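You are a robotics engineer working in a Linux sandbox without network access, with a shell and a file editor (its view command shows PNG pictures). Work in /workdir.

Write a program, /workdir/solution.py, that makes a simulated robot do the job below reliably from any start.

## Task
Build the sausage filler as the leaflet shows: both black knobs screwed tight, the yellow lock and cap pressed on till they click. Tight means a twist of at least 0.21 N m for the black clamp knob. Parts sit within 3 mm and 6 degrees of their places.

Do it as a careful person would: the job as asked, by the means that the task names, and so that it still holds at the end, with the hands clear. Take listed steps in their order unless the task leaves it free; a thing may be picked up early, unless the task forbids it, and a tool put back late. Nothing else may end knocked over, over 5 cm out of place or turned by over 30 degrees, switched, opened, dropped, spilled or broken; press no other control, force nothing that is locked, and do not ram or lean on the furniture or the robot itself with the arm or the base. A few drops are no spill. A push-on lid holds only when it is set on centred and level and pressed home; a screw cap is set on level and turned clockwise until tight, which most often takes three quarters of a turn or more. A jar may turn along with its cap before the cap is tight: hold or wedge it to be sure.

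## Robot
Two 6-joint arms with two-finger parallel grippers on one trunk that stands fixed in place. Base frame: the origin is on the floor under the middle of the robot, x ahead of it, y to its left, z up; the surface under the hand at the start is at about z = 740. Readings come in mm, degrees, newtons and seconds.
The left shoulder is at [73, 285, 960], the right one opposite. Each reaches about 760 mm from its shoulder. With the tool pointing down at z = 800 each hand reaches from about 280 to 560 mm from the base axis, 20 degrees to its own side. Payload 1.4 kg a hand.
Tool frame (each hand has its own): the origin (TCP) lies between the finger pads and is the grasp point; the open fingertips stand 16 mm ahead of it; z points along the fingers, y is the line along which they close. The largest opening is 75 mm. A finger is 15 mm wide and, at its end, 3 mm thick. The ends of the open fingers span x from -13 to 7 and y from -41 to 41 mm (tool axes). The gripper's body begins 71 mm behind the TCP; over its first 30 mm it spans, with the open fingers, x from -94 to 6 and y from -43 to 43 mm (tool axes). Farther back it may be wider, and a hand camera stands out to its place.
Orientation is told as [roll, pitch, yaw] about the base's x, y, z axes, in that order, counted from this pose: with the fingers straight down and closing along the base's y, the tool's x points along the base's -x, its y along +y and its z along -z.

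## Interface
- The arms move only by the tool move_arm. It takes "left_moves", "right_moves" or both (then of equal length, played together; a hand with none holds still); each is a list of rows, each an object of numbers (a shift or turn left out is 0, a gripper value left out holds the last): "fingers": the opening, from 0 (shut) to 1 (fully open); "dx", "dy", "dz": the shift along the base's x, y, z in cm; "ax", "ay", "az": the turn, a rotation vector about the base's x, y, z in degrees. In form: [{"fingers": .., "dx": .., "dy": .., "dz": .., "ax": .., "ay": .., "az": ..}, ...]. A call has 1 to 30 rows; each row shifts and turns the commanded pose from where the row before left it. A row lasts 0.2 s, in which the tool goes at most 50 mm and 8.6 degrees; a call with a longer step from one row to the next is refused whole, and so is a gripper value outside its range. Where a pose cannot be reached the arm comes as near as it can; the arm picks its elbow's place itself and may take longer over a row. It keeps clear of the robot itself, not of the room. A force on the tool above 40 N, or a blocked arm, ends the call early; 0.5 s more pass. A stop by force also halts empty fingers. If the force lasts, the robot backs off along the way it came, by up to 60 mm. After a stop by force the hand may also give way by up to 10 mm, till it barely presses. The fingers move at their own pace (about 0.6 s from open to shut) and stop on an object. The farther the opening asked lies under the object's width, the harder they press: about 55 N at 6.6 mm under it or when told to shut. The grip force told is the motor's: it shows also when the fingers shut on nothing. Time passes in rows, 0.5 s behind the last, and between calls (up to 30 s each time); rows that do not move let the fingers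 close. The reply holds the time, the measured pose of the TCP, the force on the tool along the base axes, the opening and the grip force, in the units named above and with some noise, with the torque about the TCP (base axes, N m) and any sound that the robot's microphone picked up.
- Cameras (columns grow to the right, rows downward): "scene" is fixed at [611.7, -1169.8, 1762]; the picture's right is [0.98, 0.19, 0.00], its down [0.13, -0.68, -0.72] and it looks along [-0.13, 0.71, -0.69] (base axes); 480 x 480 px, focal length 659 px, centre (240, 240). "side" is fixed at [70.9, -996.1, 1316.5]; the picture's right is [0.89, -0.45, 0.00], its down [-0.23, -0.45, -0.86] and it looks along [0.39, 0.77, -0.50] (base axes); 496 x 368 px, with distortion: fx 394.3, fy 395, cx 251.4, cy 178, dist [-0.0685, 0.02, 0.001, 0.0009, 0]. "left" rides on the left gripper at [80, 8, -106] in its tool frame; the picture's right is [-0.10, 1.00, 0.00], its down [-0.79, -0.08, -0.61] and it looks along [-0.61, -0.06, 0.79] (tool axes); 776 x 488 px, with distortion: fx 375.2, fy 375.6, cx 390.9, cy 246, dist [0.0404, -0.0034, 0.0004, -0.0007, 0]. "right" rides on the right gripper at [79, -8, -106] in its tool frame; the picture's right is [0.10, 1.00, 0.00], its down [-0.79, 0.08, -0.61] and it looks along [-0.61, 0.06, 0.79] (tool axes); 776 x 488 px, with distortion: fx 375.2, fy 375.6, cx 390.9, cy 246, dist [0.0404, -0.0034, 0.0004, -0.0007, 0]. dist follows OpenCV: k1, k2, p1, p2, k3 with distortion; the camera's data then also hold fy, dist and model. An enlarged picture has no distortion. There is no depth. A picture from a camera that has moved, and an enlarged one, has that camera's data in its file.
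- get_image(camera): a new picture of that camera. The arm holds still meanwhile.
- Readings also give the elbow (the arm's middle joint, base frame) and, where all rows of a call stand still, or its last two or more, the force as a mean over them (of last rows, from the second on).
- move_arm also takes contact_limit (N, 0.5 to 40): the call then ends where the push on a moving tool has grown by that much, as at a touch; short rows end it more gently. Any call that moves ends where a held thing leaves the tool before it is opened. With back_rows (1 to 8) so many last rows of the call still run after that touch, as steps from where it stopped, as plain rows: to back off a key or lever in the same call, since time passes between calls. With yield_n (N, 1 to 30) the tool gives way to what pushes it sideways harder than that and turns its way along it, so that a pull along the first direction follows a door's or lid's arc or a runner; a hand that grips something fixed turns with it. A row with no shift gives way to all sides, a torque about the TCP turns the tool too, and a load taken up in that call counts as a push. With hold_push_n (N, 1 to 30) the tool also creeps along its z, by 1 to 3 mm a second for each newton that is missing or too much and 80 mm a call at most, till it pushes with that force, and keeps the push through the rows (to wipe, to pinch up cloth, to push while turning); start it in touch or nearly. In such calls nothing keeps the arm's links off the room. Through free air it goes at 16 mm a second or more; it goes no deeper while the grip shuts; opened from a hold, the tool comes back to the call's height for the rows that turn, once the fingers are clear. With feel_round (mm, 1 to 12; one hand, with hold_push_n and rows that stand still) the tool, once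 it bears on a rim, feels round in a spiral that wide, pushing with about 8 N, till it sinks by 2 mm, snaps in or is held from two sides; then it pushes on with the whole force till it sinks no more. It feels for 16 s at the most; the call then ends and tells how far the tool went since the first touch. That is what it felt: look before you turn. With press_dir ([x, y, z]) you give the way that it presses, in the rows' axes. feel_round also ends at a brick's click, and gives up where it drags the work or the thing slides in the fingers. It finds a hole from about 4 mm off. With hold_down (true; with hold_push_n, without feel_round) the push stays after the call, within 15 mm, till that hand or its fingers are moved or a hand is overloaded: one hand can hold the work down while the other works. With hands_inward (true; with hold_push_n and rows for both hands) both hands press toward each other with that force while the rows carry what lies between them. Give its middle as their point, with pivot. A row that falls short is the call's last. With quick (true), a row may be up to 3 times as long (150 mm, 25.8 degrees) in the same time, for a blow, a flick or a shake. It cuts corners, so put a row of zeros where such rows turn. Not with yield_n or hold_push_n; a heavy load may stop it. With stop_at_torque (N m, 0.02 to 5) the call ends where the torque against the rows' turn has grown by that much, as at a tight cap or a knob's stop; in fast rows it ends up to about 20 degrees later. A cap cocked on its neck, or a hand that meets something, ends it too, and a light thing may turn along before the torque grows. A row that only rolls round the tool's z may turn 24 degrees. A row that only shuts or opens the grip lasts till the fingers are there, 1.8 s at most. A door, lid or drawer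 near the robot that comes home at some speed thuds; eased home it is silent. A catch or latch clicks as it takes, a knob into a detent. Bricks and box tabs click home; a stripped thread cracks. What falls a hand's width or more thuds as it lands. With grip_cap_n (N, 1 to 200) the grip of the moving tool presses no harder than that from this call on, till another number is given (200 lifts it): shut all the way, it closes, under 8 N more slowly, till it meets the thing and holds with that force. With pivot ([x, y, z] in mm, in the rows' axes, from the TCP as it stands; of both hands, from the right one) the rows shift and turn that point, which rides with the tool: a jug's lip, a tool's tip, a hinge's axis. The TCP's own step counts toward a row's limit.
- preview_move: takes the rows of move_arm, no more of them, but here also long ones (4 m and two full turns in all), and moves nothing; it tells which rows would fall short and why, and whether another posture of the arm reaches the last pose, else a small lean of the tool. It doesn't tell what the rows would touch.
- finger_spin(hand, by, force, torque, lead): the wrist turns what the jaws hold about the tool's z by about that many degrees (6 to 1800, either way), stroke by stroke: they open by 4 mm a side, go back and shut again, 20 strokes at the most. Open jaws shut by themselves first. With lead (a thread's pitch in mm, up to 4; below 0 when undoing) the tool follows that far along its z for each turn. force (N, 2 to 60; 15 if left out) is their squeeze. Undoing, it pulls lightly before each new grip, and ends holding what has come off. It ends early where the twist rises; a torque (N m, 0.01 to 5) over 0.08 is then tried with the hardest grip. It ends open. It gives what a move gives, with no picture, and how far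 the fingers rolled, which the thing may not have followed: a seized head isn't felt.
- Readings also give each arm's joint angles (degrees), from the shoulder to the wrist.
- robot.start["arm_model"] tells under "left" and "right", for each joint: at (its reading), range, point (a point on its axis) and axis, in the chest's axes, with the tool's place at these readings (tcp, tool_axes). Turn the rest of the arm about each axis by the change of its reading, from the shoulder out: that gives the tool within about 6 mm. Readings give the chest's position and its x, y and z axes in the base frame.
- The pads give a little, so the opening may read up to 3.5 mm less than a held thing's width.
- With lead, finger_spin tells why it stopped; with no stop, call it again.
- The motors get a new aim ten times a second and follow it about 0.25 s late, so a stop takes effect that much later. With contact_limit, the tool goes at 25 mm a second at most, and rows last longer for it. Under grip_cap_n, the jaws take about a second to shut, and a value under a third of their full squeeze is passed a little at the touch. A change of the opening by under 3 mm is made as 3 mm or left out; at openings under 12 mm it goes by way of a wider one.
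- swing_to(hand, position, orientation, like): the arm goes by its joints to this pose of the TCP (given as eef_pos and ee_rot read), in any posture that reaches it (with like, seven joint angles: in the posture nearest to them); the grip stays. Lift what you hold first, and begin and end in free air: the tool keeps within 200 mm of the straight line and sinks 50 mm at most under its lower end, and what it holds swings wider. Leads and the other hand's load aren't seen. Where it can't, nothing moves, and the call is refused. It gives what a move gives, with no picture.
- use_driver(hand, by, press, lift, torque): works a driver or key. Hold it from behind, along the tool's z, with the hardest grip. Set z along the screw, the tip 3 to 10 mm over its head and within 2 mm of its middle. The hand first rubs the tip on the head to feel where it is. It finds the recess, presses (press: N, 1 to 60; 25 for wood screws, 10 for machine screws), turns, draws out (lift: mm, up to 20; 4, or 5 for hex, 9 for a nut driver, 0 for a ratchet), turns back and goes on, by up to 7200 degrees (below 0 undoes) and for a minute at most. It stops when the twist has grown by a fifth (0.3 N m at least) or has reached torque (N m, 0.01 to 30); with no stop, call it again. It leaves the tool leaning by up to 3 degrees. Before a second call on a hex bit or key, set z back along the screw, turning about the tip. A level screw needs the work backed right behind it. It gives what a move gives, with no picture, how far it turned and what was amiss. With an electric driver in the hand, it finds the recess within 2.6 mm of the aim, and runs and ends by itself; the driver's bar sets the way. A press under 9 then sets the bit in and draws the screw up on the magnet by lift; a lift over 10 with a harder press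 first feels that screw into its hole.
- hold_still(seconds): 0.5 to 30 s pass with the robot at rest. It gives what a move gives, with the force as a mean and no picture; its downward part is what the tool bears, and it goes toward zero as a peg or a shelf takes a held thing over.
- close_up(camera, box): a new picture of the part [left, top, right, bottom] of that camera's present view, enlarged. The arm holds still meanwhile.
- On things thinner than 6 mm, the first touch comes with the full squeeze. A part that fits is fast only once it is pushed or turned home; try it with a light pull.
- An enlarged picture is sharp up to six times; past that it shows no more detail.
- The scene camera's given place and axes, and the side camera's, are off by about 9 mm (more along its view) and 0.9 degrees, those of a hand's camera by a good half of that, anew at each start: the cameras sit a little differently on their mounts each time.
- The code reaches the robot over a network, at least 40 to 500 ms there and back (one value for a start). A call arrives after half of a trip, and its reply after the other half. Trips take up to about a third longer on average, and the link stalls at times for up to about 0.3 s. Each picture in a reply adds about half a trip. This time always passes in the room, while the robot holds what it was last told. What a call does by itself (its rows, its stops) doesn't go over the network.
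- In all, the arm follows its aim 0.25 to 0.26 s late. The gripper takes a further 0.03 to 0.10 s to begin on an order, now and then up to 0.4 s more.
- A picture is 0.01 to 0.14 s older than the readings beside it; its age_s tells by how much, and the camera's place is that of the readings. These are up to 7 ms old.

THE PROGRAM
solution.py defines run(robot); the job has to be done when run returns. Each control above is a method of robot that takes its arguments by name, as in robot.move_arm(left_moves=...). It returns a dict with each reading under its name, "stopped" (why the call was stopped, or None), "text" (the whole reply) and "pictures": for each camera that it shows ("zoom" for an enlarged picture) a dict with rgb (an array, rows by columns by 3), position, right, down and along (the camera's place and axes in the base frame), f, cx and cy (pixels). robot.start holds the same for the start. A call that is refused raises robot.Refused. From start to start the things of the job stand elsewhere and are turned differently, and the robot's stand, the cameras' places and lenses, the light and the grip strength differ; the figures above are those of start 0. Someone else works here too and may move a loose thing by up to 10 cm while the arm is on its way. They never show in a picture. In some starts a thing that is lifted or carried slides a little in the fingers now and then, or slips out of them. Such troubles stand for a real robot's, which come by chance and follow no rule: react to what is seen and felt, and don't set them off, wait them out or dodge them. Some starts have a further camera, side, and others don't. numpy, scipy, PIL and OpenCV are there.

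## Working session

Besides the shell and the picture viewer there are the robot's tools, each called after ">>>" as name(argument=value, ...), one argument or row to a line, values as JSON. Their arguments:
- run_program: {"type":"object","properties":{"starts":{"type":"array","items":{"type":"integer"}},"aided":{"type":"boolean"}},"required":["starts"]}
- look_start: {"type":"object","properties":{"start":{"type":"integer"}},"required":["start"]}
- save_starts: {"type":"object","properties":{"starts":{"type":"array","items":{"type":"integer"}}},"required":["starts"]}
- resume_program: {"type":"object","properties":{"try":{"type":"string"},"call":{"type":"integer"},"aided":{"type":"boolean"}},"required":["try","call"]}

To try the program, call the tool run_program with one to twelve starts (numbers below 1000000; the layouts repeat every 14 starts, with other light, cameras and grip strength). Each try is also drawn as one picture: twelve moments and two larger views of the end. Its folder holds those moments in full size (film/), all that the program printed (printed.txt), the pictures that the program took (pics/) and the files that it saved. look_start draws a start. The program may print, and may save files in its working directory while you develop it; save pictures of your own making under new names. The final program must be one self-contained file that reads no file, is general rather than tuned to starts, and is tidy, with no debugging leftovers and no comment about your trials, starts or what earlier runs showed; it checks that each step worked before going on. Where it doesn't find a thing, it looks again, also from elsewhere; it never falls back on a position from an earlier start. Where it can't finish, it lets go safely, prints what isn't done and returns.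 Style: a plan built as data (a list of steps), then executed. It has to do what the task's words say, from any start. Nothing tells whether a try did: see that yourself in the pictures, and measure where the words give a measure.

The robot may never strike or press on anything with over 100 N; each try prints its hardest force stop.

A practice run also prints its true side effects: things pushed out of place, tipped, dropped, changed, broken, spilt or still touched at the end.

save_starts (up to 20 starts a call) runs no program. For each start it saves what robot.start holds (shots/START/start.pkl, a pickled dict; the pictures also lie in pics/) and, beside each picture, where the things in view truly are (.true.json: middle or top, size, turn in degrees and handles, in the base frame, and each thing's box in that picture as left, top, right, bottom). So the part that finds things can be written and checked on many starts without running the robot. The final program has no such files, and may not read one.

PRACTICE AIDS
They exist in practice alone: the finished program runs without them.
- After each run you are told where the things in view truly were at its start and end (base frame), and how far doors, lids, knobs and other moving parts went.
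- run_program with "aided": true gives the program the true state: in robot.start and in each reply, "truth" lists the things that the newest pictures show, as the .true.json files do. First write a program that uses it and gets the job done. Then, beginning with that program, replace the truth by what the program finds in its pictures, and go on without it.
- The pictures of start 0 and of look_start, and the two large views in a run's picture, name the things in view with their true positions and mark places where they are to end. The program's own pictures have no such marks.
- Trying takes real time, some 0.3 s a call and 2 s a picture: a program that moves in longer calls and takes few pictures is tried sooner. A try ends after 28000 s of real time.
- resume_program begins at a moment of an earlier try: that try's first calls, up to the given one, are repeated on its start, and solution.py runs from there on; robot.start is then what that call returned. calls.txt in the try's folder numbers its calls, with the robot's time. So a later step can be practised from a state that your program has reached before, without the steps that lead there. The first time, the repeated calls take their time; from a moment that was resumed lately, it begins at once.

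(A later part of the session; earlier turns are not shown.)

```bash
cd /workdir && cat src/m_skills.py
```

```text
# ---------------------------------------------------------------- looking closely

def refit(views, body, others, reach, guesses=(), level=False):
    """Corrects a body's pose, or one of some further guesses at it, that may be off by the reach.

    Gives the support of its edges, and their number.
    """
    view, tries = views[-1], []
    for guess in (body.at, *guesses):
        start = Body(body.shape, guess)
        ray = (start.middle - view.eye) / norm(start.middle - view.eye)
        for step in [np.zeros(3), *slide(view, start, others, reach)[:3]]:
            step = step - level * ray * step[2] * ray[2] / max(ray[2] ** 2, 0.3)
            trial = Body(body.shape, shift(*step) @ guess, body.slack)
            support, count = fit(views, [trial], others, (3, 1.5, 0.7, 0.5))[0]
            tries.append((support * count / (count + 12) - 0.006 * norm((trial.at - body.at)[:3, 3]), support, count, trial.at))
    _, support, count, body.at = max(tries, key=lambda item: item[0])
    return support, count


def borne_out(support, count):
    """Whether so much support of so many edges is more than chance would give."""
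    return support > 0.33 + 12 / (count + 18)


def nearest_turn(kind, at, wanted):
    """Of the poses that look like this one, the one that is turned most like the wanted one."""
    if kind.symmetry is ROUND:
        return at @ turn("z", bearing((inverse(at) @ wanted)[:, 0]))
    return min(at @ kind.symmetry, key=lambda other: norm(between(other, wanted)[3:]))


def grips_well(arm, grip):
    return abs(arm.opening - grip.width + 1.5) < 4


def box(body, margin):
    return carry(body.at, around(body.shape.middle, (body.shape.high - body.shape.low) / 2 + margin))


# ---------------------------------------------------------------- the work

ATTEMPTS = 6


class Builder:
    """Does the steps of the plan."""

    def __init__(self, robot):
        self.rig, self.scene, self.watcher, self.move = Rig(robot), None, None, None
        self.arms = self.rig.arms

    def do(self, step):
        """Does a step; after a setback it backs out, looks round and tries again. Tells whether it is done."""
        for attempt in range(ATTEMPTS):
            try:
                if attempt:
                    self.back_out()
                    self.look_round()
                getattr(self, step.action)(step)
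                return True
            except (Setback, self.rig.robot.Refused, ValueError, cv2.error) as setback:
                print(f"Setback: {setback}.")
        return False

    def back_out(self):
        """Lifts both hands clear, puts back what they hold and brings them to rest."""
        for arm in self.arms:
            move = self.move if arm.held else None
            if move and not grips_well(arm, move.grip):
                arm.held = None
            self.rig.follow({arm: np.array([arm.joints] * 2)}, free=False)
            if not arm.held and arm.opening > 4:
                self.rig.fingers(arm, freed(move.grip) if move else arm.opening + 8)
            self.rise(arm, 130 if arm.held else np.clip(TABLE + 290 - arm.tool[2, 3], 0, 60))
        if any(arm.held for arm in self.arms):
            self.move.grip.cost += 1
            self.lay_down(replace(self.move, goal=self.move.source))
        self.rest()

    def rest(self, step=None):
        """Brings both hands up and away from the work."""
        arm = self.rig.other(self.watcher or self.arms[0])
        if self.scene:
            self.travel(arm, rest_posture(arm))

    def give_up(self, step):
        self.back_out()

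    # ---- getting about

    def drive(self, arm, goal):
        """Brings an arm to these joint angles round all that is in its way. Tells whether there is such a way."""
        for margin, pace in ((16, 26 if arm.held else 34), (4, 14)):
            way = route(arm, goal, [*self.scene.obstacles(arm.held), Limb(self.rig.other(arm))], margin)
            if way and not self.rig.follow({arm: joined(*way)}, pace):
                raise Setback(f"the {arm.name} hand was stopped on its way")
            if way:
                if arm.astray:
                    self.rig.regain(arm)
                return True
        return False

    def travel(self, arm, goal):
        """Brings an arm to these joint angles, the other one out of its way first."""
        other, self.watcher = self.rig.other(arm), None
        for mover, target in ((other, rest_posture(other)), (arm, goal)):
            if np.abs(mover.joints - target).max() > (5 if mover is other else 0.5) and not self.drive(mover, target):
                raise Setback(f"there is no free way for the {mover.name} hand")

    def spread(self, arm, gap):
        """Sets the gap of the empty fingers, after drawing back if they lack the room."""
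        if abs(gap - arm.opening) > 3:
            if min(clearance(arm, arm.joints, opening, self.scene.obstacles())[0]
                   for opening in np.linspace(arm.opening, gap, 8)) < 8:
                self.travel(arm, rest_posture(arm))
            self.rig.fingers(arm, gap)

    def glide(self, arm, tool, pace=10.0, **options):
        """Moves the tool along a straight line. Tells whether the move ran to its end."""
        path = straight(arm, arm.tool, tool)
        if headroom(path).min() < -1.5:
            raise Setback(f"the {arm.name} hand cannot reach there")
        return self.rig.follow({arm: path}, pace, **options)

    def rise(self, arm, height, pace=10.0):
        """Lifts the tool straight up, as far as the arm allows."""
        path = arm.solve(np.array([shift(z=z) @ arm.tool for z in spaced(0, height, 5)]))
        path = path[np.minimum.accumulate(headroom(path)) > min(headroom(path[0]) - 0.5, 1)]
        return len(path) < 2 or self.rig.follow({arm: path}, pace, free=False)

    def settle(self, arm, tool, point, tolerance, tries=6, free=True):
        """Corrects the joints' stick and slip till a point of the tool would meet its goal by the shoulder's lift alone.

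        The wrist, whose steps are the finest, stands in for the other joints where it can.
        """
        for _ in range(tries):
            rates, wanted = arm.rates(arm.joints, point), arm.solve(tool) - arm.joints
            if not np.isfinite(wanted).all():
                raise Setback(f"the {arm.name} hand cannot reach there")
            for idle in ([0, 2, 5], [0, 2], [0], [2], []):
                moves = wanted.copy()
                moves[idle] = 0
                moves[[1, 3, 4]] += np.linalg.solve(rates[[1, 3, 4]].T, (wanted - moves) @ rates)
                twist = between(arm.tools(arm.joints + moves), tool)[3:]
                if norm(twist[:2]) < 1.2 and abs(twist[2]) < 0.8:
                    break
            moves[1] *= abs(moves[1] * rates[1, 2]) > 1.8
            if not moves[[0, 1, 2, 5]].any() and norm(moves @ rates) < tolerance:
                return
            if not self.rig.follow({arm: arm.joints + [0 * moves, moves]}, 5, free=free) or norm(arm.force) > 25:
                raise Setback(f"the {arm.name} hand meets something")

    def dipped(self, arm, joints, point, depth):
        """The joints after the shoulder alone has lowered a point of the tool by that much."""
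        return joints - (0, depth / arm.rates(joints, point)[1, 2], 0, 0, 0, 0)

    # ---- seeing

    def survey(self, step):
        """Learns the arms' errors and finds all things."""
        for arm in self.arms:
            if arm.opening < WIDEST - 3:
                self.rig.fingers(arm, WIDEST)
        measure_cameras(self.rig)
        shots = sweep(self.rig)
        scene = Scene(calibrate_on_base(self.rig, spot_base(shots)[:2, 3]))
        scene.take_in(shots)
        self.scene = scene

    def look_round(self):
        """Finds the base and the loose parts anew."""
        scene = self.scene
        if scene:
            for arm in self.arms:
                self.spread(arm, 0)
            top = max(body.skin[:, 2].max() for body in (scene.base, *scene.parts))
            shots = sweep(self.rig, CHANCE.uniform(-10, 10), top + 47)
            scene.move_base(spot_base(shots, scene.work().shape))
            scene.take_in(shots)

    def overlook(self, arm):
        """Finds the base anew from above, near where it is taken to be."""
        middle = carry(self.scene.base.at, (0, 0, 50))
        choices = vantages(arm, middle, (280, 450), (-15, 35))
        choices = choices[arm.tools(choices)[:, 2, 3] > 1000]
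        for goal in choices[np.argsort(strain(arm, choices))[:30:10]]:
            self.travel(arm, goal)
            view = self.rig.look(arm)
            support, camera = sight_base(view, middle[:2])
            if support > 0.7:
                return self.scene.move_base(levelled(view.camera.at @ inverse(camera)))
        raise Setback("the base is not where it was")

    def sight(self, arm, part, views, reach):
        """Adds a close view of a lying part and corrects its pose. Tells whether it is there."""
        views.append(self.rig.look(arm, box(part, reach)))
        ray, guesses = (part.middle - views[-1].eye) / norm(part.middle - views[-1].eye), []
        if len(views) == 1:
            guesses += [part.at @ turn("z", spin) for spin in (22, 45, 67) if part.kind is PISTON]
            guesses += [shift(*away * ray[:2]) @ part.at for away in (-14, -7, 7, 14) if ray[2] > -0.6]
        seen = Body(part.shape, part.at, (4, 4, 2, 0.06, 0.06, 8))
        found = borne_out(*refit(views, seen, self.scene.bodies(part), reach, guesses, True))
        if found:
            part.at = nearest_turn(part.kind, seen.at, part.at)
        return found

    def sight_held(self, arm, reach, view=None):
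        """Corrects the held part's pose in the fingers. Tells whether it was made out."""
        view, back = copy.copy(view or self.rig.look(arm, box(arm.held, reach))), inverse(arm.tool)
        view.camera = Body(None, arm.mount)
        others = [Body(body.shape, back @ body.at) for body in (*arm.hand(), *self.scene.bodies(arm.held))]
        seen = Body(arm.held.shape, arm.grip, (1.5, 0.5, 1.5, 1, 3, 1))
        guesses = [shift(z=10) @ turn("y", swing) @ shift(z=-10) @ arm.grip for swing in (-5, 5)]
        found = borne_out(*refit([view], seen, others, reach, guesses))
        if found:
            arm.hold(arm.held, arm.tool @ seen.at)
        return found

    def sight_work(self, arm, reach=10):
        """Corrects the pose of the base and all that is built on it. Tells whether it was made out."""
        work = self.scene.work()
        support, count = refit([self.rig.look(arm)], work, [*arm.hand(), *self.scene.loose], reach)
        if support > 0.55 and count > 100:
            self.scene.move_base(work.at)
        return support > 0.55 and count > 100

    def watch(self, arm, spot, sink):
        """Brings the other hand's camera to where it sees this hand's work, if there is such a place."""
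        watcher = self.rig.other(arm)
        self.spread(watcher, 0)
        for post in watch_posts(watcher, arm, self.scene, carry(self.scene.base.at, spot), sink)[:4]:
            if self.drive(watcher, post):
                self.watcher = watcher
                return

    def compare(self, arm, part, spot, host=None):
        """Looks at the work and at a part by it, most closely round a spot, and corrects both poses.

        A host is a built-in part whose seat is corrected too. Tells whether all was made out.
        """
        scene, rig = self.scene, self.rig
        close = around(carry(scene.base.at, spot), np.array([1, 1, 0.5]) * min(part.shape.reach + 8, 50))
        views = [rig.look(arm), rig.look(arm, close)]
        if part is arm.held:
            self.sight_held(arm, 4, views[part.shape.reach < 50])
        work, seen = scene.work(part), Body(part.shape, part.at, (1, 1, 1, 1, 1, 1) if part is arm.held else (3, 3, 3, 3, 3, 4))
        others = [*arm.hand(), *(body for body in scene.loose if body is not part)]
        moved = copy.copy(work)
        support, count = refit(views[:1], moved, [seen, *others], 10)
        work.at = moved.at if support > 0.62 and count > 100 else work.at
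        camera, step = Body(None, np.eye(4)), np.zeros(3)
        if self.watcher:
            far = [rig.look(self.watcher, np.vstack([box(scene.base, 0), box(part, 0)])), rig.look(self.watcher, close)]
            moved = Body(work.shape, work.at, (5, 5, 5, 0.4, 0.4, 0.7))
            refit(far[:1], moved, [seen, *others], 16)
            camera = far[0].camera = far[1].camera = Body(None, work.at @ inverse(moved.at) @ far[0].camera.at)
            moved = Body(part.shape, seen.at, (2, 2, 2, 1, 1, 1))
            refit(far, moved, [work, *others], 9)
            views, step, camera.slack = views + far, moved.middle - seen.middle, (5, 5, 5, 0.4, 0.4, 0.4)
        starts, tries = (work.at, camera.at, seen.at), []
        for share in (0, 1) if norm(step) > 1 else (0,):
            work.at, camera.at = (shift(*(share - 1) * step) @ at for at in starts[:2])
            seen.at = shift(*share * step) @ starts[2]
            supports = fit(views, [work, seen], others, (3, 1.5, 0.8, 0.5))
            tries.append((supports[0][0] + supports[1][0], supports, work.at, seen.at, camera.at))
        _, supports, work.at, seen.at, camera.at = max(tries, key=lambda item: item[0])
        if not all(borne_out(*support) for support in supports):
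            return False
        if host:
            work.shape, moved = scene.work(host).shape, Body(host.shape, work.at @ host.seat, (0.5, 0.5, 0.3, 0.3, 0.3, 2))
            if borne_out(*fit(views, [work, seen, moved], others, (2, 1, 0.5))[2]):
                host.seat = inverse(work.at) @ moved.at
        scene.move_base(work.at)
        if part is arm.held:
            arm.hold(part, seen.at)
        else:
            part.at = nearest_turn(part.kind, seen.at, part.at)
        return True

    # ---- taking and setting down

    def take(self, part, move):
        """Picks a part up. Tells whether it lay as the move expects; if not, the move has to be planned anew."""
        arm, grip, views = move.arm, move.grip, []
        self.move, part.at, part.stance = move, move.source, move.source
        self.spread(arm, grip.opening)
        self.travel(arm, arm.solve(shift(z=HOVER) @ part.at @ grip.approach))
        if not self.sight(arm, part, views, 16):
            raise Setback(f"the {part.kind.name} is not where it was")
        change = between(move.source, part.at)
        if norm(change[:3]) > 12 or norm(change[3:]) > 7:
            part.lay(part.at)
            return False
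        self.glide(arm, shift(z=16) @ part.at @ grip.approach)
        self.sight(arm, part, views, 5)
        self.grasp(arm, part, grip, HOVER)
        return True

    def grasp(self, arm, part, grip, height):
        """Comes down on a part from just above it, shuts the fingers and lifts it by that height."""
        tool = part.at @ grip.approach
        self.settle(arm, shift(z=16) @ tool, np.zeros(3), 2.0, 2)
< truncated lines 306-311 >
...d = inverse(arm.tool) @ tool @ inverse(grip.tool)
        arm.hold(part, arm.tool @ nudged(held, between(held, inverse(grip.tool)) * (0, 1, 0, 1, 0, 1)))
        self.rise(arm, height)
        if not self.sight_held(arm, 6) or not grips_well(arm, grip):
            raise Setback(f"the {part.kind.name} is not in the fingers")

    def let_go(self, arm, grip, height):
        arm.held = None
        self.glide(arm, arm.tool, free=False)
        self.rig.fingers(arm, freed(grip))
        self.rise(arm, height)

    def lay_down(self, move):
        arm = move.arm
        goal = move.goal @ move.grip.tool
        self.travel(arm, arm.solve(shift(z=HOVER) @ goal))
        part, self.move = arm.held, move
        wanted, lowest = (carry(at, part.shape.skin)[:, 2].min() for at in (move.goal, goal @ arm.grip))
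        self.glide(arm, shift(z=wanted - 2 - lowest) @ goal, 6, free=False)
        self.let_go(arm, move.grip, HOVER)
        part.at = part.stance = move.goal
        if not self.sight(arm, part, [], 16):
            raise Setback(f"the {part.kind.name} is not where it was laid")
        part.lay(part.at)

    def park(self, part, taken, seat=None, rise=0.0, depth=2):
        """Lays a part on a free spot outside the cells that are taken, other parts out of its way first."""
        scene = self.scene
        for _ in range(4):
            others = [other for other in scene.loose if other is not part]
            move = plan_parking(self.arms, scene, part, taken, scene.obstacles(), seat, rise)
            if move and self.take(part, move):
                return self.lay_down(move)
            if not move:
                move = depth and plan_parking(self.arms, scene, part, taken, scene.obstacles(*others), seat, rise)
                if not move:
                    break
                blockers, needed = in_the_way(move, HOVER, others)
                for blocker in blockers:
                    self.park(blocker, taken | needed, depth=depth - 1)
        raise Setback(f"the {part.kind.name} cannot be moved")

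    def fetch(self, step):
        """Takes a part for a step in such a way that it can be built in. Gives the move."""
        scene, rise = self.scene, step.entries[0] + 14

        def easiest(*ignored):
            moves = [(plan_move(self.arms, part, seat, rise, [part, *scene.obstacles(part, *ignored)],
                                scene.obstacles(part, *ignored)), part) for part in scene.loose if part.kind is step.kind]
            if not moves:
                raise Setback(f"the {step.kind.name} is not to be seen")
            return min(moves, key=lambda item: item[0].cost if item[0] else np.inf)

        for _ in range(6):
            seat, taken = scene.base.at @ shift(z=step.release) @ step.seat, scene.bench()
            move, part = easiest()
            if move and self.take(part, move):
                return move
            if not move:
                move, part = easiest(*scene.loose)
                blockers, needed = in_the_way(move, rise, [other for other in scene.loose if other is not part]) if move else ([], 0)
                for blocker in blockers:
                    self.park(blocker, taken | needed)
                if not blockers:
                    self.park(part, taken, seat, rise)
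        raise Setback(f"the {step.kind.name} cannot be taken")

    # ---- drawing the base near

    def place_base(self, step):
        """Draws the base by its rods to where the hands can do all steps well."""
        scene, needs = self.scene, bench_needs(PLAN)
        for _ in range(4):
            hitches = ((draw, plan_hitch(self.arms, draw, scene.obstacles(scene.base, *draw.in_the_way)))
                       for draw in plan_draws(self.arms, scene, needs))
            draw, hitch = next((pair for pair in hitches if pair[1]), (None, None))
            if draw is None:
                break
            for part in draw.in_the_way:
                self.park(part, draw.swept)
            hitch = plan_hitch(self.arms, draw, scene.obstacles(scene.base))
            if hitch:
                self.pull(*hitch, draw)

    def pull(self, arm, tools, draw):
        """Holds a rod and leads it across the table, with more force where the hand stays behind."""
        self.spread(arm, 34)
        self.travel(arm, arm.solve(tools[0]))
        self.glide(arm, tools[1], 8)
        self.rig.fingers(arm, 0)
        if abs(arm.opening - 2 * ROD_RADIUS + 1) > 3.5:
            raise Setback("the fingers missed the rod")
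        way, force = (tools[-2] - tools[1])[:3, 3] / norm((tools[-2] - tools[1])[:3, 3]), 8.0
        for tool in (*tools[2:-1], *[tools[-2]] * 4):
            if (tools[-2] - arm.tool)[:3, 3] @ way < 4 or not self.glide(arm, tool, 7, free=False, force=force * way):
                break
            force = np.clip(force + 0.25 * (tool - arm.tool)[:3, 3] @ way, 0, 20)
        self.glide(arm, arm.tool, free=False)
        self.rig.fingers(arm, 34)
        self.scene.move_base(shift(*(arm.tool - tools[-2])[:2, 3]) @ draw.poses[-1])
        self.glide(arm, arm.tool @ inverse(tools[-2]) @ tools[-1], 8)
        self.rise(arm, 120, 20)
        self.overlook(arm)

    # ---- fitting

    def tool_for(self, arm, seat, height):
        return self.scene.base.at @ shift(z=height) @ seat @ inverse(arm.grip)

    def offset(self, part, seat):
        """Where a part is from its seat, in the base's axes."""
        return between(seat, inverse(self.scene.base.at) @ part.at)

    def hover(self, arm, seat, entry, tolerance, free):
        """Holds a part just over an opening, such that the shoulder alone would lower it in."""
        mouth, point = arm.solve(self.tool_for(arm, seat, entry - 0.5)), arm.grip[:3, 3]
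        self.settle(arm, arm.tools(self.dipped(arm, mouth, point, -4)), point, tolerance, 5 if free else 2, free)

    def dip(self, arm, seat, height):
        """Brings the held part to that height by the shoulder alone; the other joints stay stuck where they are."""
        goal = self.dipped(arm, arm.joints, arm.grip[:3, 3], self.offset(arm.held, seat)[2] - height)
        self.rig.follow({arm: np.array([arm.joints, goal])}, 2, free=False)

    def sidle(self, arm, seat, entry, side):
        """Sets a corner of the nozzle's flange between the slot's lips, and slides it along the back wall till it drops in."""
        for x, y, z, roll, push in ((6, -2.8, 6, 8, None), (6, -2.8, -3, 8, (0, 0, -0.5)), (6, 1, -3, 8, (0, 2, -1)),
                                    (-4, 1, -5, 8, (-2, 1.5, -1)), (0, 0, -10, 0, (0, 0, -0.5))):
            tool = self.tool_for(arm, shift(side * x, y) @ seat @ turn("z", side * roll), entry + z)
            if push:
                self.glide(arm, tool, 2, free=False, force=self.scene.base.at[:3, :3] @ np.multiply(push, (side, 1, 1)))
            else:
                self.glide(arm, tool, 4)
                self.settle(arm, tool, arm.grip[:3, 3], 1.0)

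    def engage(self, arm, seat, entry, depth, host, free):
        """Sets the held part into an opening that begins at the entry's height; tries anew where it lands on the rim.

        Gives the seat, moved to where the host has the opening.
        """
        part, spot, aim = arm.held, seat[:3, 3] + entry * UP, seat
        for attempt in range(14):
            self.hover(arm, aim, entry, 2.0, free)
            if not self.compare(arm, part, spot, host) and not self.compare(arm, part, spot):
                raise Setback(f"the {part.kind.name} cannot be made out over the base")
            change = host.seat @ inverse(host.place) if host else np.eye(4)
            aim = nudged(seat, (*(carry(change, spot) - spot)[:2], 0, 0, 0, bearing(change[:, 0]) * (part.kind is WHEEL)))
            if part.kind is NOZZLE:
                self.sidle(arm, aim, entry, (-1) ** attempt)
            else:
                self.hover(arm, shift(*CHANCE.normal(0, min(0.12 * attempt, 0.7), 2)) @ aim, entry, 0.6, free)
                self.dip(arm, aim, depth)
                if depth + 1.5 < self.offset(part, aim)[2] < entry - 1.5:
                    self.dip(arm, aim, depth)
            offset = self.offset(part, aim)
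            if offset[2] < max(entry - 3.5, depth + 1.5) and norm(offset[:2]) < 4:
                return aim
            self.dip(arm, aim, entry + 5)
        raise Setback(f"the {part.kind.name} does not go in")

    def lower(self, arm, seat, height):
        """Slides the engaged part down to that height, a short way at a time. Tells whether it got near."""
        push, offset = 0, self.offset(arm.held, seat)
        while offset[2] > height + 2 and push < 10:
            aside, before = self.scene.base.at[:3, :2] @ offset[:2], offset[2]
            self.glide(arm, shift(*aside / 2) @ self.tool_for(arm, seat, max(height, before - 14)), 5,
                       free=False, force=-push * UP)
            offset = self.offset(arm.held, seat)
            push += 3 * (offset[2] > before - 4)
        return offset[2] < height + 6

    def insert(self, arm, step, seat):
        """Lowers the held part from over its seat onto it. Tells whether it got there."""
        self.compare(arm, arm.held, seat[:3, 3] + step.entries[0] * UP)
        self.glide(arm, self.tool_for(arm, seat, step.entries[0] + 4), 4)
        for entry, after, host in zip(step.entries, (*step.entries[1:], None), (*step.hosts, None, None)):
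            floor = after + 3 if after else step.stop
            host = next((part for part in self.scene.built if part.kind is host), None)
            aim = self.engage(arm, seat, entry, max(entry - 6, floor), host, entry == step.entries[0])
            if not self.lower(arm, aim, floor):
                return False
        return True

    def sits_well(self, part, step, seat):
        """Whether a part lies on its seat, or as far over it as a later push or turn will take it."""
        offset = self.offset(part, seat)
        return norm(offset[:2]) < 2.8 and -3 < offset[2] < step.stop + 3 and norm(offset[3:5]) < 5.5

    def fit_part(self, step):
        """Fetches a part and sets it on its seat; takes it out again as long as it does not sit well."""
        move, self.rig.clicked = self.fetch(step), False
        arm, part, top = move.arm, move.arm.held, step.entries[0] + 14
        seat = shift(z=-step.release) @ inverse(self.scene.base.at) @ move.goal
        self.travel(arm, arm.solve(self.tool_for(arm, seat, top)))
        self.sight_held(arm, 8)
        self.watch(arm, seat[:3, 3] + step.entries[0] * UP, top)
        for _ in range(3):
            if not self.insert(arm, step, seat):
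                self.rise(arm, top - self.offset(part, seat)[2], 6)
                continue
            self.let_go(arm, move.grip, 30)
            if not self.inspect(arm, part, [part.at, self.scene.base.at @ seat]):
                raise Setback(f"the {part.kind.name} is not to be seen on its seat")
            if self.sits_well(part, step, seat):
                part.place, part.seat = seat, inverse(self.scene.base.at) @ part.at
                return
            self.grasp(arm, part, replace(move.grip, skew=None), top - self.offset(part, seat)[2])
        raise Setback(f"the {part.kind.name} does not sit well")

    def inspect(self, arm, part, guesses):
        """Finds a part that was let go at the work, at one of these poses. Tells whether it was made out."""
        for part.at in guesses[::-1]:
            spot = carry(inverse(self.scene.base.at) @ part.at, part.shape.middle)
            if self.compare(arm, part, spot + part.shape.middle[2] * (part.kind is not NOZZLE) * UP):
                return True
        return False

    # ---- pressing and screwing

    def come_over(self, arm, tool, gap, height):
        """Brings the empty hand to that height over a pose at the work. Gives that pose as the hand then sees it."""
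        on_base = inverse(self.scene.base.at) @ tool
        self.spread(arm, gap)
        self.travel(arm, arm.solve(shift(z=height) @ tool))
        if not self.sight_work(arm):
            raise Setback("the base is not where it was")
        return self.scene.base.at @ on_base

    def press(self, step):
        """Presses a part home with the shut fingertips, harder and harder till it clicks."""
        part = self.scene.part_on(step.seat)
        arm, tool = plan_press(self.arms, part, self.scene.obstacles(part))
        tool = self.come_over(arm, tool, 0, 15)
        self.settle(arm, shift(z=5) @ tool, np.array([0, 0, 16.0]), 1.0)
        self.glide(arm, shift(z=-1) @ tool, 2, free=False)
        home = shift(z=-self.offset(part, part.place)[2]) @ tool
        for force in (8, 15, 22, 29, 36, 44):
            if self.rig.clicked or not self.glide(arm, home, 2, rest=4, free=False, force=-force * UP):
                break
        self.glide(arm, arm.tool, rest=5, free=False)
        self.rise(arm, 25)
        if not self.rig.clicked:
            raise Setback(f"the {part.kind.name} has not clicked")
        part.seat = part.place

    def tighten(self, step):
        """Screws a knob down stroke by stroke till the twist shows that it is tight."""
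        scene, rig, knob = self.scene, self.rig, self.scene.part_on(step.seat)
        arm, tools = plan_strokes(self.arms, scene.base.at @ knob.place, scene.obstacles(knob))
        middle = len(tools) // 2
        tools = self.come_over(arm, tools[middle], 46, 26) @ inverse(tools[middle]) @ tools
        self.glide(arm, tools[middle], 6)

        def swing_to(last):
            first = np.argmin([norm(between(arm.tool, tool)) for tool in tools])
            passed = np.linspace(first, last, abs(last - first) + 1).astype(int)
            rig.follow({arm: np.vstack([arm.joints, arm.solve(tools[passed])])}, 35)

        for _ in range(9 * 72 // len(tools)):
            swing_to(0)
            self.settle(arm, tools[0], np.array([0, 0, 10.0]), 1.5, 3)
            rig.fingers(arm, 0)
            if abs(arm.opening - 28.5) > 4:
                raise Setback("the fingers missed the knob")
            stopped = not rig.follow({arm: arm.solve(tools)}, 30, free=False, force=-1.5 * UP, stop_at_torque=0.2)
            tight = stopped and self.wring(arm, scene.base.at @ knob.place)
            self.glide(arm, arm.tool, free=False)
            rig.fingers(arm, 44)
            if tight:
                swing_to(middle)
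                self.rise(arm, 26)
                knob.seat = knob.place
                return
        raise Setback("the knob does not get tight")

    def wring(self, arm, axis):
        """Turns on a little about an upright axis. Tells whether the twist rose to that of a tight knob."""
        start, twists = inverse(axis) @ arm.tool, []
        for angle in np.arange(2, 15, 2):
            self.rig.send({arm: arm.aims(arm.solve([axis @ turn("z", -angle) @ start]))}, 3)
            twists.append(arm.torque[2])
            if min(twists[-2:]) > 0.42:
                break
        return np.sort(twists)[-2:].mean() > 0.33
```

```bash
cd /workdir && cat src/a_geometry.py src/c_parts.py src/n_plan.py
```

```text
"""Builds the sausage filler of the leaflet with two arms, guided by the hand cameras.

Lengths are in mm and angles in degrees. A pose is a 4 x 4 matrix.
"""
import contextlib
import copy
import functools
import itertools
import re
from dataclasses import dataclass, replace

import cv2
import numpy as np
from scipy.optimize import least_squares
from scipy.sparse.csgraph import dijkstra
from scipy.spatial.transform import Rotation

cv2.setNumThreads(1)

TABLE = 740.0
UP = np.array([0.0, 0.0, 1.0])
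FINGERS_DOWN = np.diag([-1.0, 1.0, -1.0, 1.0])
CHANCE = np.random.default_rng(0)


class Setback(Exception):
    """Something did not go as meant; the step may be tried again."""


# ---------------------------------------------------------------- poses

def pose(rotation=None, position=(0, 0, 0)):
    out = np.eye(4)
    if rotation is not None:
        out[:3, :3] = rotation
    out[:3, 3] = position
    return out


def shift(x=0.0, y=0.0, z=0.0):
    return pose(None, (x, y, z))


def turn(axis, angle):
    """The turn about the x, y or z axis."""
    i, j = {"x": (1, 2), "y": (2, 0), "z": (0, 1)}[axis]
    out = np.eye(4)
    out[i, i] = out[j, j] = np.cos(np.radians(angle))
    out[j, i] = np.sin(np.radians(angle))
    out[i, j] = -out[j, i]
    return out


def inverse(a):
    return pose(a[:3, :3].T, -a[:3, :3].T @ a[:3, 3])


def carry(a, points):
    return np.asarray(points, float) @ a[:3, :3].T + a[:3, 3]


def nudged(a, step):
    """Pose a after a shift and a turn about its own origin, both in the outer axes."""
    spin = cv2.Rodrigues(np.radians(np.asarray(step[3:], float)))[0]
    return pose(spin @ a[:3, :3], a[:3, 3] + step[:3])


def between(a, b):
    """The step that takes pose a to pose b."""
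    spin = Rotation.from_matrix(b[:3, :3] @ a[:3, :3].T).as_rotvec(degrees=True)
    return np.r_[b[:3, 3] - a[:3, 3], spin]


def norm(v):
    return float(np.linalg.norm(v))


def wrap(angle, period=360.0):
    return (angle + period / 2) % period - period / 2


def bearing(v):
    return float(np.degrees(np.arctan2(v[1], v[0])))


def lean(a):
    """How far the z axis of a pose is from the vertical."""
    return float(np.degrees(np.arccos(np.clip(a[2, 2], -1, 1))))


def hand_at(position, heading=0.0, tilt=0.0):
    """A tool pose with the camera looking along the heading and the fingers tilted that way."""
    return shift(*position) @ turn("z", heading) @ turn("y", -tilt) @ FINGERS_DOWN


# ---------------------------------------------------------------- the things

ROD_X, ROD_RADIUS, ROD_TOP = 72.1, 3.95, 203.0
CUP_FLOOR, CUP_TOP, SOCKET_TOP = 55.1, 67.0, 59.6
SLOT_BACK, SLOT_FRONT = -56.1, -61.8
NOZZLE_SEAT, LOCK_SEAT = shift(0, -56.5, 34) @ turn("x", 90), shift(0, -58.95, SOCKET_TOP)
KNOB_SEATS, CAP_SEAT = (shift(ROD_X, 0, 183), shift(-ROD_X, 0, 183)), shift(z=226)


def mirrored(side, low, high):
    xs = sorted((side * low[0], side * high[0]))
    return Block((xs[0], *low[1:]), (xs[1], *high[1:]))


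def base_shape(rough=False):
    """The base about its cup's axis, the socket towards -y. The rough one has only the edges that red borders on."""
    solids = [Block((-94.3, -69.3, 5), (94.3, 59.3, 11.4)), Tube(51, 12, CUP_FLOOR), Tube(51, CUP_FLOOR, 65, 45.8),
              Tube(51, 65, CUP_TOP, 47.5), Block((-25.8, SLOT_BACK, 12), (25.8, -44, SOCKET_TOP))]
    edges = [circle(51.05, CUP_TOP), circle(47.5, CUP_TOP), circle(13.8, CUP_FLOOR, count=36),
             line((-18.6, SLOT_BACK, SOCKET_TOP), (18.6, SLOT_BACK, SOCKET_TOP), 10)]
    walls = [(0, 0, 15, 60, 51.05, 51.05)]
    for s in (1, -1):
        solids += [mirrored(s, (18.6, -65.9, 12), (25.8, SLOT_BACK, SOCKET_TOP)),
                   mirrored(s, (12, -65.9, 12), (18.6, SLOT_FRONT, SOCKET_TOP)),
                   Tube(ROD_RADIUS, 12, ROD_TOP - 1, at=(s * ROD_X, 0)),
                   Tube(7.6, 12, 19, at=(s * ROD_X, 0)), Tube(7.6, 164, 171, at=(s * ROD_X, 0))]
        edges += [line((s * x, -65.9, 15), (s * x, -65.9, 50), 10) for x in (25.85, 11.95)]
        corners = [(11.95, -65.9), (11.95, SLOT_FRONT), (18.6, SLOT_FRONT), (18.6, SLOT_BACK)]
        edges += [line((s * a[0], a[1], SOCKET_TOP), (s * b[0], b[1], SOCKET_TOP)) for a, b in zip(corners, corners[1:])]
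        edges.append(circle(2.9, ROD_TOP, (s * ROD_X, 0), 16))
        walls += [(s * ROD_X, 0, 25, 160, ROD_RADIUS, ROD_RADIUS), (s * ROD_X, 0, 175, 202, ROD_RADIUS, ROD_RADIUS)]
    corners = [(-1, -1), (1, -1), (1, 1), (-1, 1)]
    for a, b in zip(corners, corners[1:] + corners[:1]):
        inward = -np.r_[np.add(a, b), 0]
        edges += [line((94.5 * a[0], 64.5 * a[1] - 5.05, z), (94.5 * b[0], 64.5 * b[1] - 5.05, z), 24, facing)
                  for z, facing in ((11.5, inward), (5.0, -inward))]
    return Shape(solids, edges[2:3] + edges[-8:]) if rough else Shape(solids, edges, walls)


def finger_shape():
    """One finger in the tool's axes, its pad on y = 0, as the hand's camera sees its outline."""
    outer = [(6.05, 3.09, 15), (6.4, 7.64, -11.36), (6.96, 25.3, -54.36)]
    lower = [(5.04, 0.07, 16), (-4.76, 0.07, 16), (-17.28, 0.07, 2.03), (-38.97, 1.5, -22.06)]
    edges = [line(a, b, 14) for a, b in zip(outer, outer[1:])] + [line((6.05, 0.3, 16), (6.05, 2, 16))]
    edges += [line(a, b, 10, (0, -1, 0)) for a, b in zip(lower, lower[1:])]
    return Shape([Block((0, 3, -40), (1, 4, -39))], edges)


def nozzle_shape():
    """The nozzle along z from the back of its flange; y points up."""
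    edges = [circle(8.15, 90), circle(6.1, 90)] + [line((x, 17.4, 0), (x, 17.4, 4.8)) for x in (-17.7, 17.7)]
    edges += [rectangle(17.7, 17.3, z) for z in (0, 4.8)]
    solids = [slab(17.5, 17.1, 0.2, 4.6), Tube(10.4, 4.6, 22), Tube(9.2, 22, 46), Tube(8, 46, 90)]
    return Shape(solids, edges, [(0, 0, 4.8, 18, 10.55, 10.55), (0, 0, 18, 73, 10.55, 8.15), (0, 0, 73, 90, 8.15, 8.15)])


def lock_shape():
    edges = [rectangle(20, 6.45, 0), rectangle(20, 6.45, 18.05), rectangle(18, 4.45, 20.05), uprights(20, 6.45, 0, 18),
             rectangle(17.65, 2.5, -6.05), rectangle(16.65, 1.5, -7.05), uprights(17.65, 2.5, -6, 0)]
    return Shape([slab(19.8, 6.25, 0.2, 18), slab(18, 4.45, 18, 19.9), slab(17.45, 2.3, -6.1, 0.2)], edges)


def ring_shape(radius, bore, top, bottom=0.0):
    edges = [circle(r, z) for r in (radius, bore) for z in (bottom, top)]
    walls = [(0, 0, bottom, top, radius, radius)] if top - bottom > 8 else []
    return Shape([Tube(radius - 0.1, bottom, top, bore + 0.1)], edges, walls)


def seal_shape():
    return Shape([Tube(44.7, 1, 3.2, 28.1), Tube(43.9, 0, 3.9, 28.1)], [circle(44.85, 3.3), circle(45, 1), circle(28, 4), circle(28, 0.1)])


def barrel_shape():
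    edges = [circle(45.05, 108.9, count=30), circle(41.95, 110.1), circle(45.05, 1)]
    return Shape([Tube(44.9, 0, 109, 42.05), Tube(44.2, 109, 110, 42.05)], edges, [(0, 0, 3, 107, 45.05, 45.05)])


def piston_shape():
    solids = [Tube(41, 0, 15), Tube(12.2, 15, 24.2), Tube(6.2, 24, 153), slab(4.25, 4.25, 153, 168), Tube(3.3, 168, 178.5)]
    edges = [circle(41.1, 15), circle(41.1, 1.5), circle(12.4, 24.3, count=24), circle(2.4, 179.2, count=12),
             rectangle(4.46, 4.46, 167.9), rectangle(3.46, 3.46, 168.9), uprights(4.46, 4.46, 154, 167.9)]
    return Shape(solids, edges, [(0, 0, 27, 150, 6.55, 6.55), (0, 0, 169, 178, 3.45, 3.45)])


def bridge_shape():
    edges = [rectangle(88, 21.9, 0), rectangle(88, 21.9, 9.6), uprights(88, 21.9, 0, 9.6), circle(7.64, 9.6)]
    return Shape([slab(87.9, 21.8, 0, 9.5)], edges + [circle(4.67, 9.6, (x, 0)) for x in (-ROD_X, ROD_X)])


def wheel_shape():
    solids = [Tube(44.3, 0, 12, 35.5), Tube(42.3, 12, 13.9, 35.5), slab(10.7, 10.7, 0, 13.7),
              slab(35.5, 3.3, 2, 7.2), slab(3.3, 35.5, 2, 7.2)]
    edges = [circle(r, z, count=48) for r, z in ((44.4, 2), (44.4, 11.9), (42.4, 14), (35.4, 14), (35.4, 0.3))]
    edges += [rectangle(10.8, 10.8, 13.8), rectangle(4.92, 4.92, 13.8)]
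    for angle, y in itertools.product((0, 90, 180, 270), (-3.4, 3.4)):
        edges.append(line(*carry(turn("z", angle), [(10.8, y, 7.3), (35.4, y, 7.3)])))
    return Shape(solids, edges)


def cap_shape():
    return Shape([Tube(8.9, 0, 15), Tube(4, 15, 16.8)], [circle(9, 0), circle(9, 15)], [(0, 0, 0, 15, 9, 9)])


BASE, ROUGH_BASE, FINGER = base_shape(), base_shape(True), finger_shape()
SEAL_BOARD = Shape([slab(50, 50, 0, 8)] + [Block((-50, y - 3, 8), (50, y + 3, 13.8)) for y in (-25, 25)],
                   [rectangle(50, 50, 8)] + [line((-50, y, 14), (50, y, 14)) for y in (-28, -22, 22, 28)])
BRIDGE_REST = Shape([slab(75, 28, 0, 8)] + [Block((x - 3, -28, 8), (x + 3, 28, 15.8)) for x in (-48, 48)])
LEAFLET = Shape([Block((0, -210, 0), (195, 210, 265), [(-2, 0, 1, 0)])])
BLADE = Shape([Block((-60, -0.6, -11), (7.2, 9, 16.8), [(0, 1, 0.172, 6.5), (-1, 0, 0.92, 20.2)]),
               Block((-96, -0.6, -75), (7.2, 27, -11), [(0, 1, 0.41, 3.9), (-1, 0, 0.92, 20.2)])])
PALM = Shape([Block((-96, -46, -130), (9, 46, -62))])
HOUSING = Shape([Block((-99, -49, -108), (12, 49, -66)), Block((-84, -40, -225), (-4, 40, -108)),
                 Block((-4, -16, -130), (66, 16, -96)), Block((64, -25, -132), (104, 25, -91))])
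STAND = Shape([Block((120, -465, 828), (163, 465, 897))])
PAD = np.array([(6.2, -60), (6.2, 16), (-4.8, 16), (-74.7, -60)])


# ---------------------------------------------------------------- ways to hold them

@dataclass
class Grip:
    """The tool's pose on a part, and the fingers' gap on it and on the way to it.

    A rough grip only moves a part about. A grip that comes in askew turns the part square as the fingers shut.
    """
    tool: np.ndarray
    width: float
    opening: float
    cost: float = 0.0
    rough: bool = False
    skew: np.ndarray = None

    @property
    def approach(self):
        return self.tool if self.skew is None else self.skew @ self.tool


def pinch(point, heading, tilt, depth):
    """The tool's pose with the point in the middle of the pads and the fingertips that far below it."""
    corners = carry(hand_at((0, 0, 0), 0, tilt), np.c_[PAD[:, 0], np.zeros(4), PAD[:, 1]])
    low = int(corners[:, 2].argmin())
    level = corners[low, 2] + depth
    sides = [np.interp(level, side[:, 2], side[:, 0]) for side in (corners[low::-1], corners[low:])]
    return shift(*point) @ turn("z", heading) @ hand_at((-np.mean(sides), 0, -level), 0, tilt)


TILTS = (-24, -12, 0, 10, 18, 26, 34, 41, 47)


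def pinches(points, headings, depth, width, opening, cost=0.0, rough=False, frame=np.eye(4), tilts=TILTS):
    return [Grip(frame @ pinch(point, heading, tilt, depth), width, opening, cost + (abs(tilt - 8) / 35) ** 2, rough)
            for point, heading, tilt in itertools.product(points, headings, tilts)]


def leaning(grips, angle):
    """Rough grips that lean to either side about the lower fingertip, for parts that lie close to something tall."""
    found = []
    for grip, side in itertools.product(grips, (1, -1)):
        tip = grip.tool @ shift(0, side * (grip.width / 2 + 4), 16)
        tool = tip @ turn("x", side * angle) @ inverse(tip) @ grip.tool
        depth = (inverse(grip.tool) @ tool)[2, 3]
        found.append(Grip(grip.tool @ shift(z=depth), grip.width, grip.width + 12, grip.cost + 3, True,
                          tool @ shift(z=-depth) @ inverse(grip.tool)))
    return found


def upright_grips(height, depth, width, opening, lean):
    grips = pinches([(0, 0, height)], (0,), depth, width, opening)
    return grips + leaning(grips[1:3], lean)


def nozzle_grips():
    grips = []
    for along, roll in itertools.product((19, 27, 36, 46), (0, -15, 15, -30, 30)):
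        frame = turn("z", roll) @ turn("x", -90) @ turn("z", -90)
        grips += pinches([(along, 0, 0)], (0, 180), 10.5, 20, 38, abs(along - 24) / 30 + abs(roll) / 25, frame=frame)
    return grips


def lock_grips():
    lying, tilts = turn("x", -90), (-31, -26, 28, 36, 42, 47)
    ends = pinches([(0, -13, 0)], (90, -90), 5.6, 40, 56, frame=lying, tilts=tilts)
    rough = (pinches([(0, -10, 0)], (90, -90), 5.6, 40, 56, 0.2, True, lying)
             + pinches([(0, -6.5, 0)], (0, 180), 5.6, 27, 44, 0.5, True, lying))
    return ends + rough + leaning([grip for k, grip in enumerate(rough) if k % len(TILTS) < 3], 9)


def bridge_grips():
    grips = pinches([(x, 0, 5) for x in (0, -15, 15)], (0,), 6.5, 44, 62)
    return grips + [replace(grip, opening=75, cost=grip.cost + abs(skew) / 12, skew=turn("z", skew))
                    for grip in grips[:len(TILTS)] for skew in (-34, -25, -14, 14, 25, 34)]


def spins(count):
    return np.array([turn("z", angle) for angle in np.arange(count) * 360 / count])


@dataclass(eq=False)
class Kind:
    """A kind of part: how it looks, how it lies on the table, which turns leave it the same, how to hold it."""
    name: str
    shape: Shape
    hue: str
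    lying: np.ndarray
    yaws: np.ndarray
    symmetry: np.ndarray
    grips: list
    weight: float
    count: int = 1
    perch: float = 0.0

    @property
    def centre(self):
        return self.shape.skin.mean(0)


ROUND, FLAT = spins(24), np.eye(4)
NOZZLE = Kind("nozzle", nozzle_shape(), "white", shift(0, 42, 18.1) @ turn("x", 96.6), spins(30), spins(1),
              nozzle_grips(), 0.3)
LOCK = Kind("yellow lock", lock_shape(), "yellow", shift(0, 6.5, 6.45) @ turn("x", 90), spins(24), spins(2),
            lock_grips(), 0.1)
RING = Kind("blue ring", seal_shape(), "blue", FLAT, spins(1), ROUND,
            pinches([(0, 0, 2)], (0,), 5.5, 46, 24), 0.2, perch=14)
BARREL = Kind("barrel", barrel_shape(), "white", FLAT, spins(1), ROUND,
              pinches([(0, 43.5, 101), (0, -43.5, 101)], (0,), 10, 3, 24, tilts=TILTS + (54, 61)), 2.0)
PISTON = Kind("piston", piston_shape(), "white", FLAT, spins(1), spins(4),
              pinches([(0, 0, 128)], range(0, 90, 15), 14, 13, 56, tilts=TILTS[3:] + (54, 62, 70, 78)), 2.0)
BRIDGE = Kind("red bridge", bridge_shape(), "red", FLAT, spins(48)[:24], spins(2), bridge_grips(), 1.0,
              perch=16)
WASHER = Kind("washer", ring_shape(12, 4.45, 3.9), "white", FLAT, spins(1), ROUND,
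              upright_grips(2.2, 2.2, 24, 38, 4.5), 0.0, 2)
KNOB = Kind("black knob", ring_shape(15.05, 4.28, 16.9, 4.1), "black", FLAT, spins(1), ROUND,
            upright_grips(10.5, 7.5, 30, 46, 16), 0.2, 2)
WHEEL = Kind("hand wheel", wheel_shape(), "black", FLAT, spins(24)[:6], spins(4),
             pinches([(0, 0, 11.3)], (0,), 3.6, 21.6, 36)
             + [Grip(turn("z", 45) @ grip.tool, 9, 24, grip.cost + 1.5)
                for grip in pinches([(0, 40, 8), (0, -40, 8)], (0,), 6, 9, 24)], 0.6)
CAP = Kind("yellow cap", cap_shape(), "yellow", FLAT, spins(1), ROUND, upright_grips(9, 6.5, 18, 34, 16), 0.0)
KINDS = (BRIDGE, RING, WHEEL, BARREL, PISTON, LOCK, KNOB, CAP, NOZZLE, WASHER)


# ---------------------------------------------------------------- the plan

@dataclass
class Step:
    """A step of the leaflet: the part, its seat on the base, and the heights over it at which it has to find its way in."""
    action: str
    kind: Kind = None
    seat: np.ndarray = None
    entries: tuple = ()
    hosts: tuple = ()
    stop: float = 0.0

    def __str__(self):
        return self.action.replace("_", " ") + (f" ({self.kind.name})" if self.kind else "")

    @property
    def release(self):
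        return max(self.stop, 2.5)


PLAN = [
    Step("survey"),
    Step("place_base"),
    Step("fit_part", NOZZLE, NOZZLE_SEAT, (44,)),
    Step("fit_part", LOCK, LOCK_SEAT, (7,), stop=2.0),
    Step("press", LOCK, LOCK_SEAT),
    Step("fit_part", RING, shift(z=CUP_FLOOR), (12,), stop=5.5),
    Step("fit_part", BARREL, shift(z=CUP_FLOOR + 4), (8,)),
    Step("fit_part", PISTON, shift(z=CUP_FLOOR + 4), (110,), (BARREL,)),
    Step("fit_part", BRIDGE, shift(z=169.2), (69, 43, 34), (PISTON, PISTON)),
    Step("fit_part", WASHER, shift(ROD_X, 0, 179), (24,)),
    Step("fit_part", WASHER, shift(-ROD_X, 0, 179), (24,)),
    Step("fit_part", KNOB, KNOB_SEATS[0], (20,), stop=8.0),
    Step("tighten", KNOB, KNOB_SEATS[0]),
    Step("fit_part", KNOB, KNOB_SEATS[1], (20,), stop=8.0),
    Step("tighten", KNOB, KNOB_SEATS[1]),
    Step("fit_part", WHEEL, shift(z=212), (26, 16), (PISTON, PISTON)),
    Step("fit_part", CAP, CAP_SEAT, (12,), (PISTON,), 3.0),
    Step("press", CAP, CAP_SEAT),
    Step("rest"),
]


def run(robot):
    builder = Builder(robot)
    for k, step in enumerate(PLAN):
        if not builder.do(step):
            builder.do(Step("give_up"))
            print("Not done:", ", ".join(map(str, PLAN[k:])))
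            return
    print("The sausage filler is built.")
```

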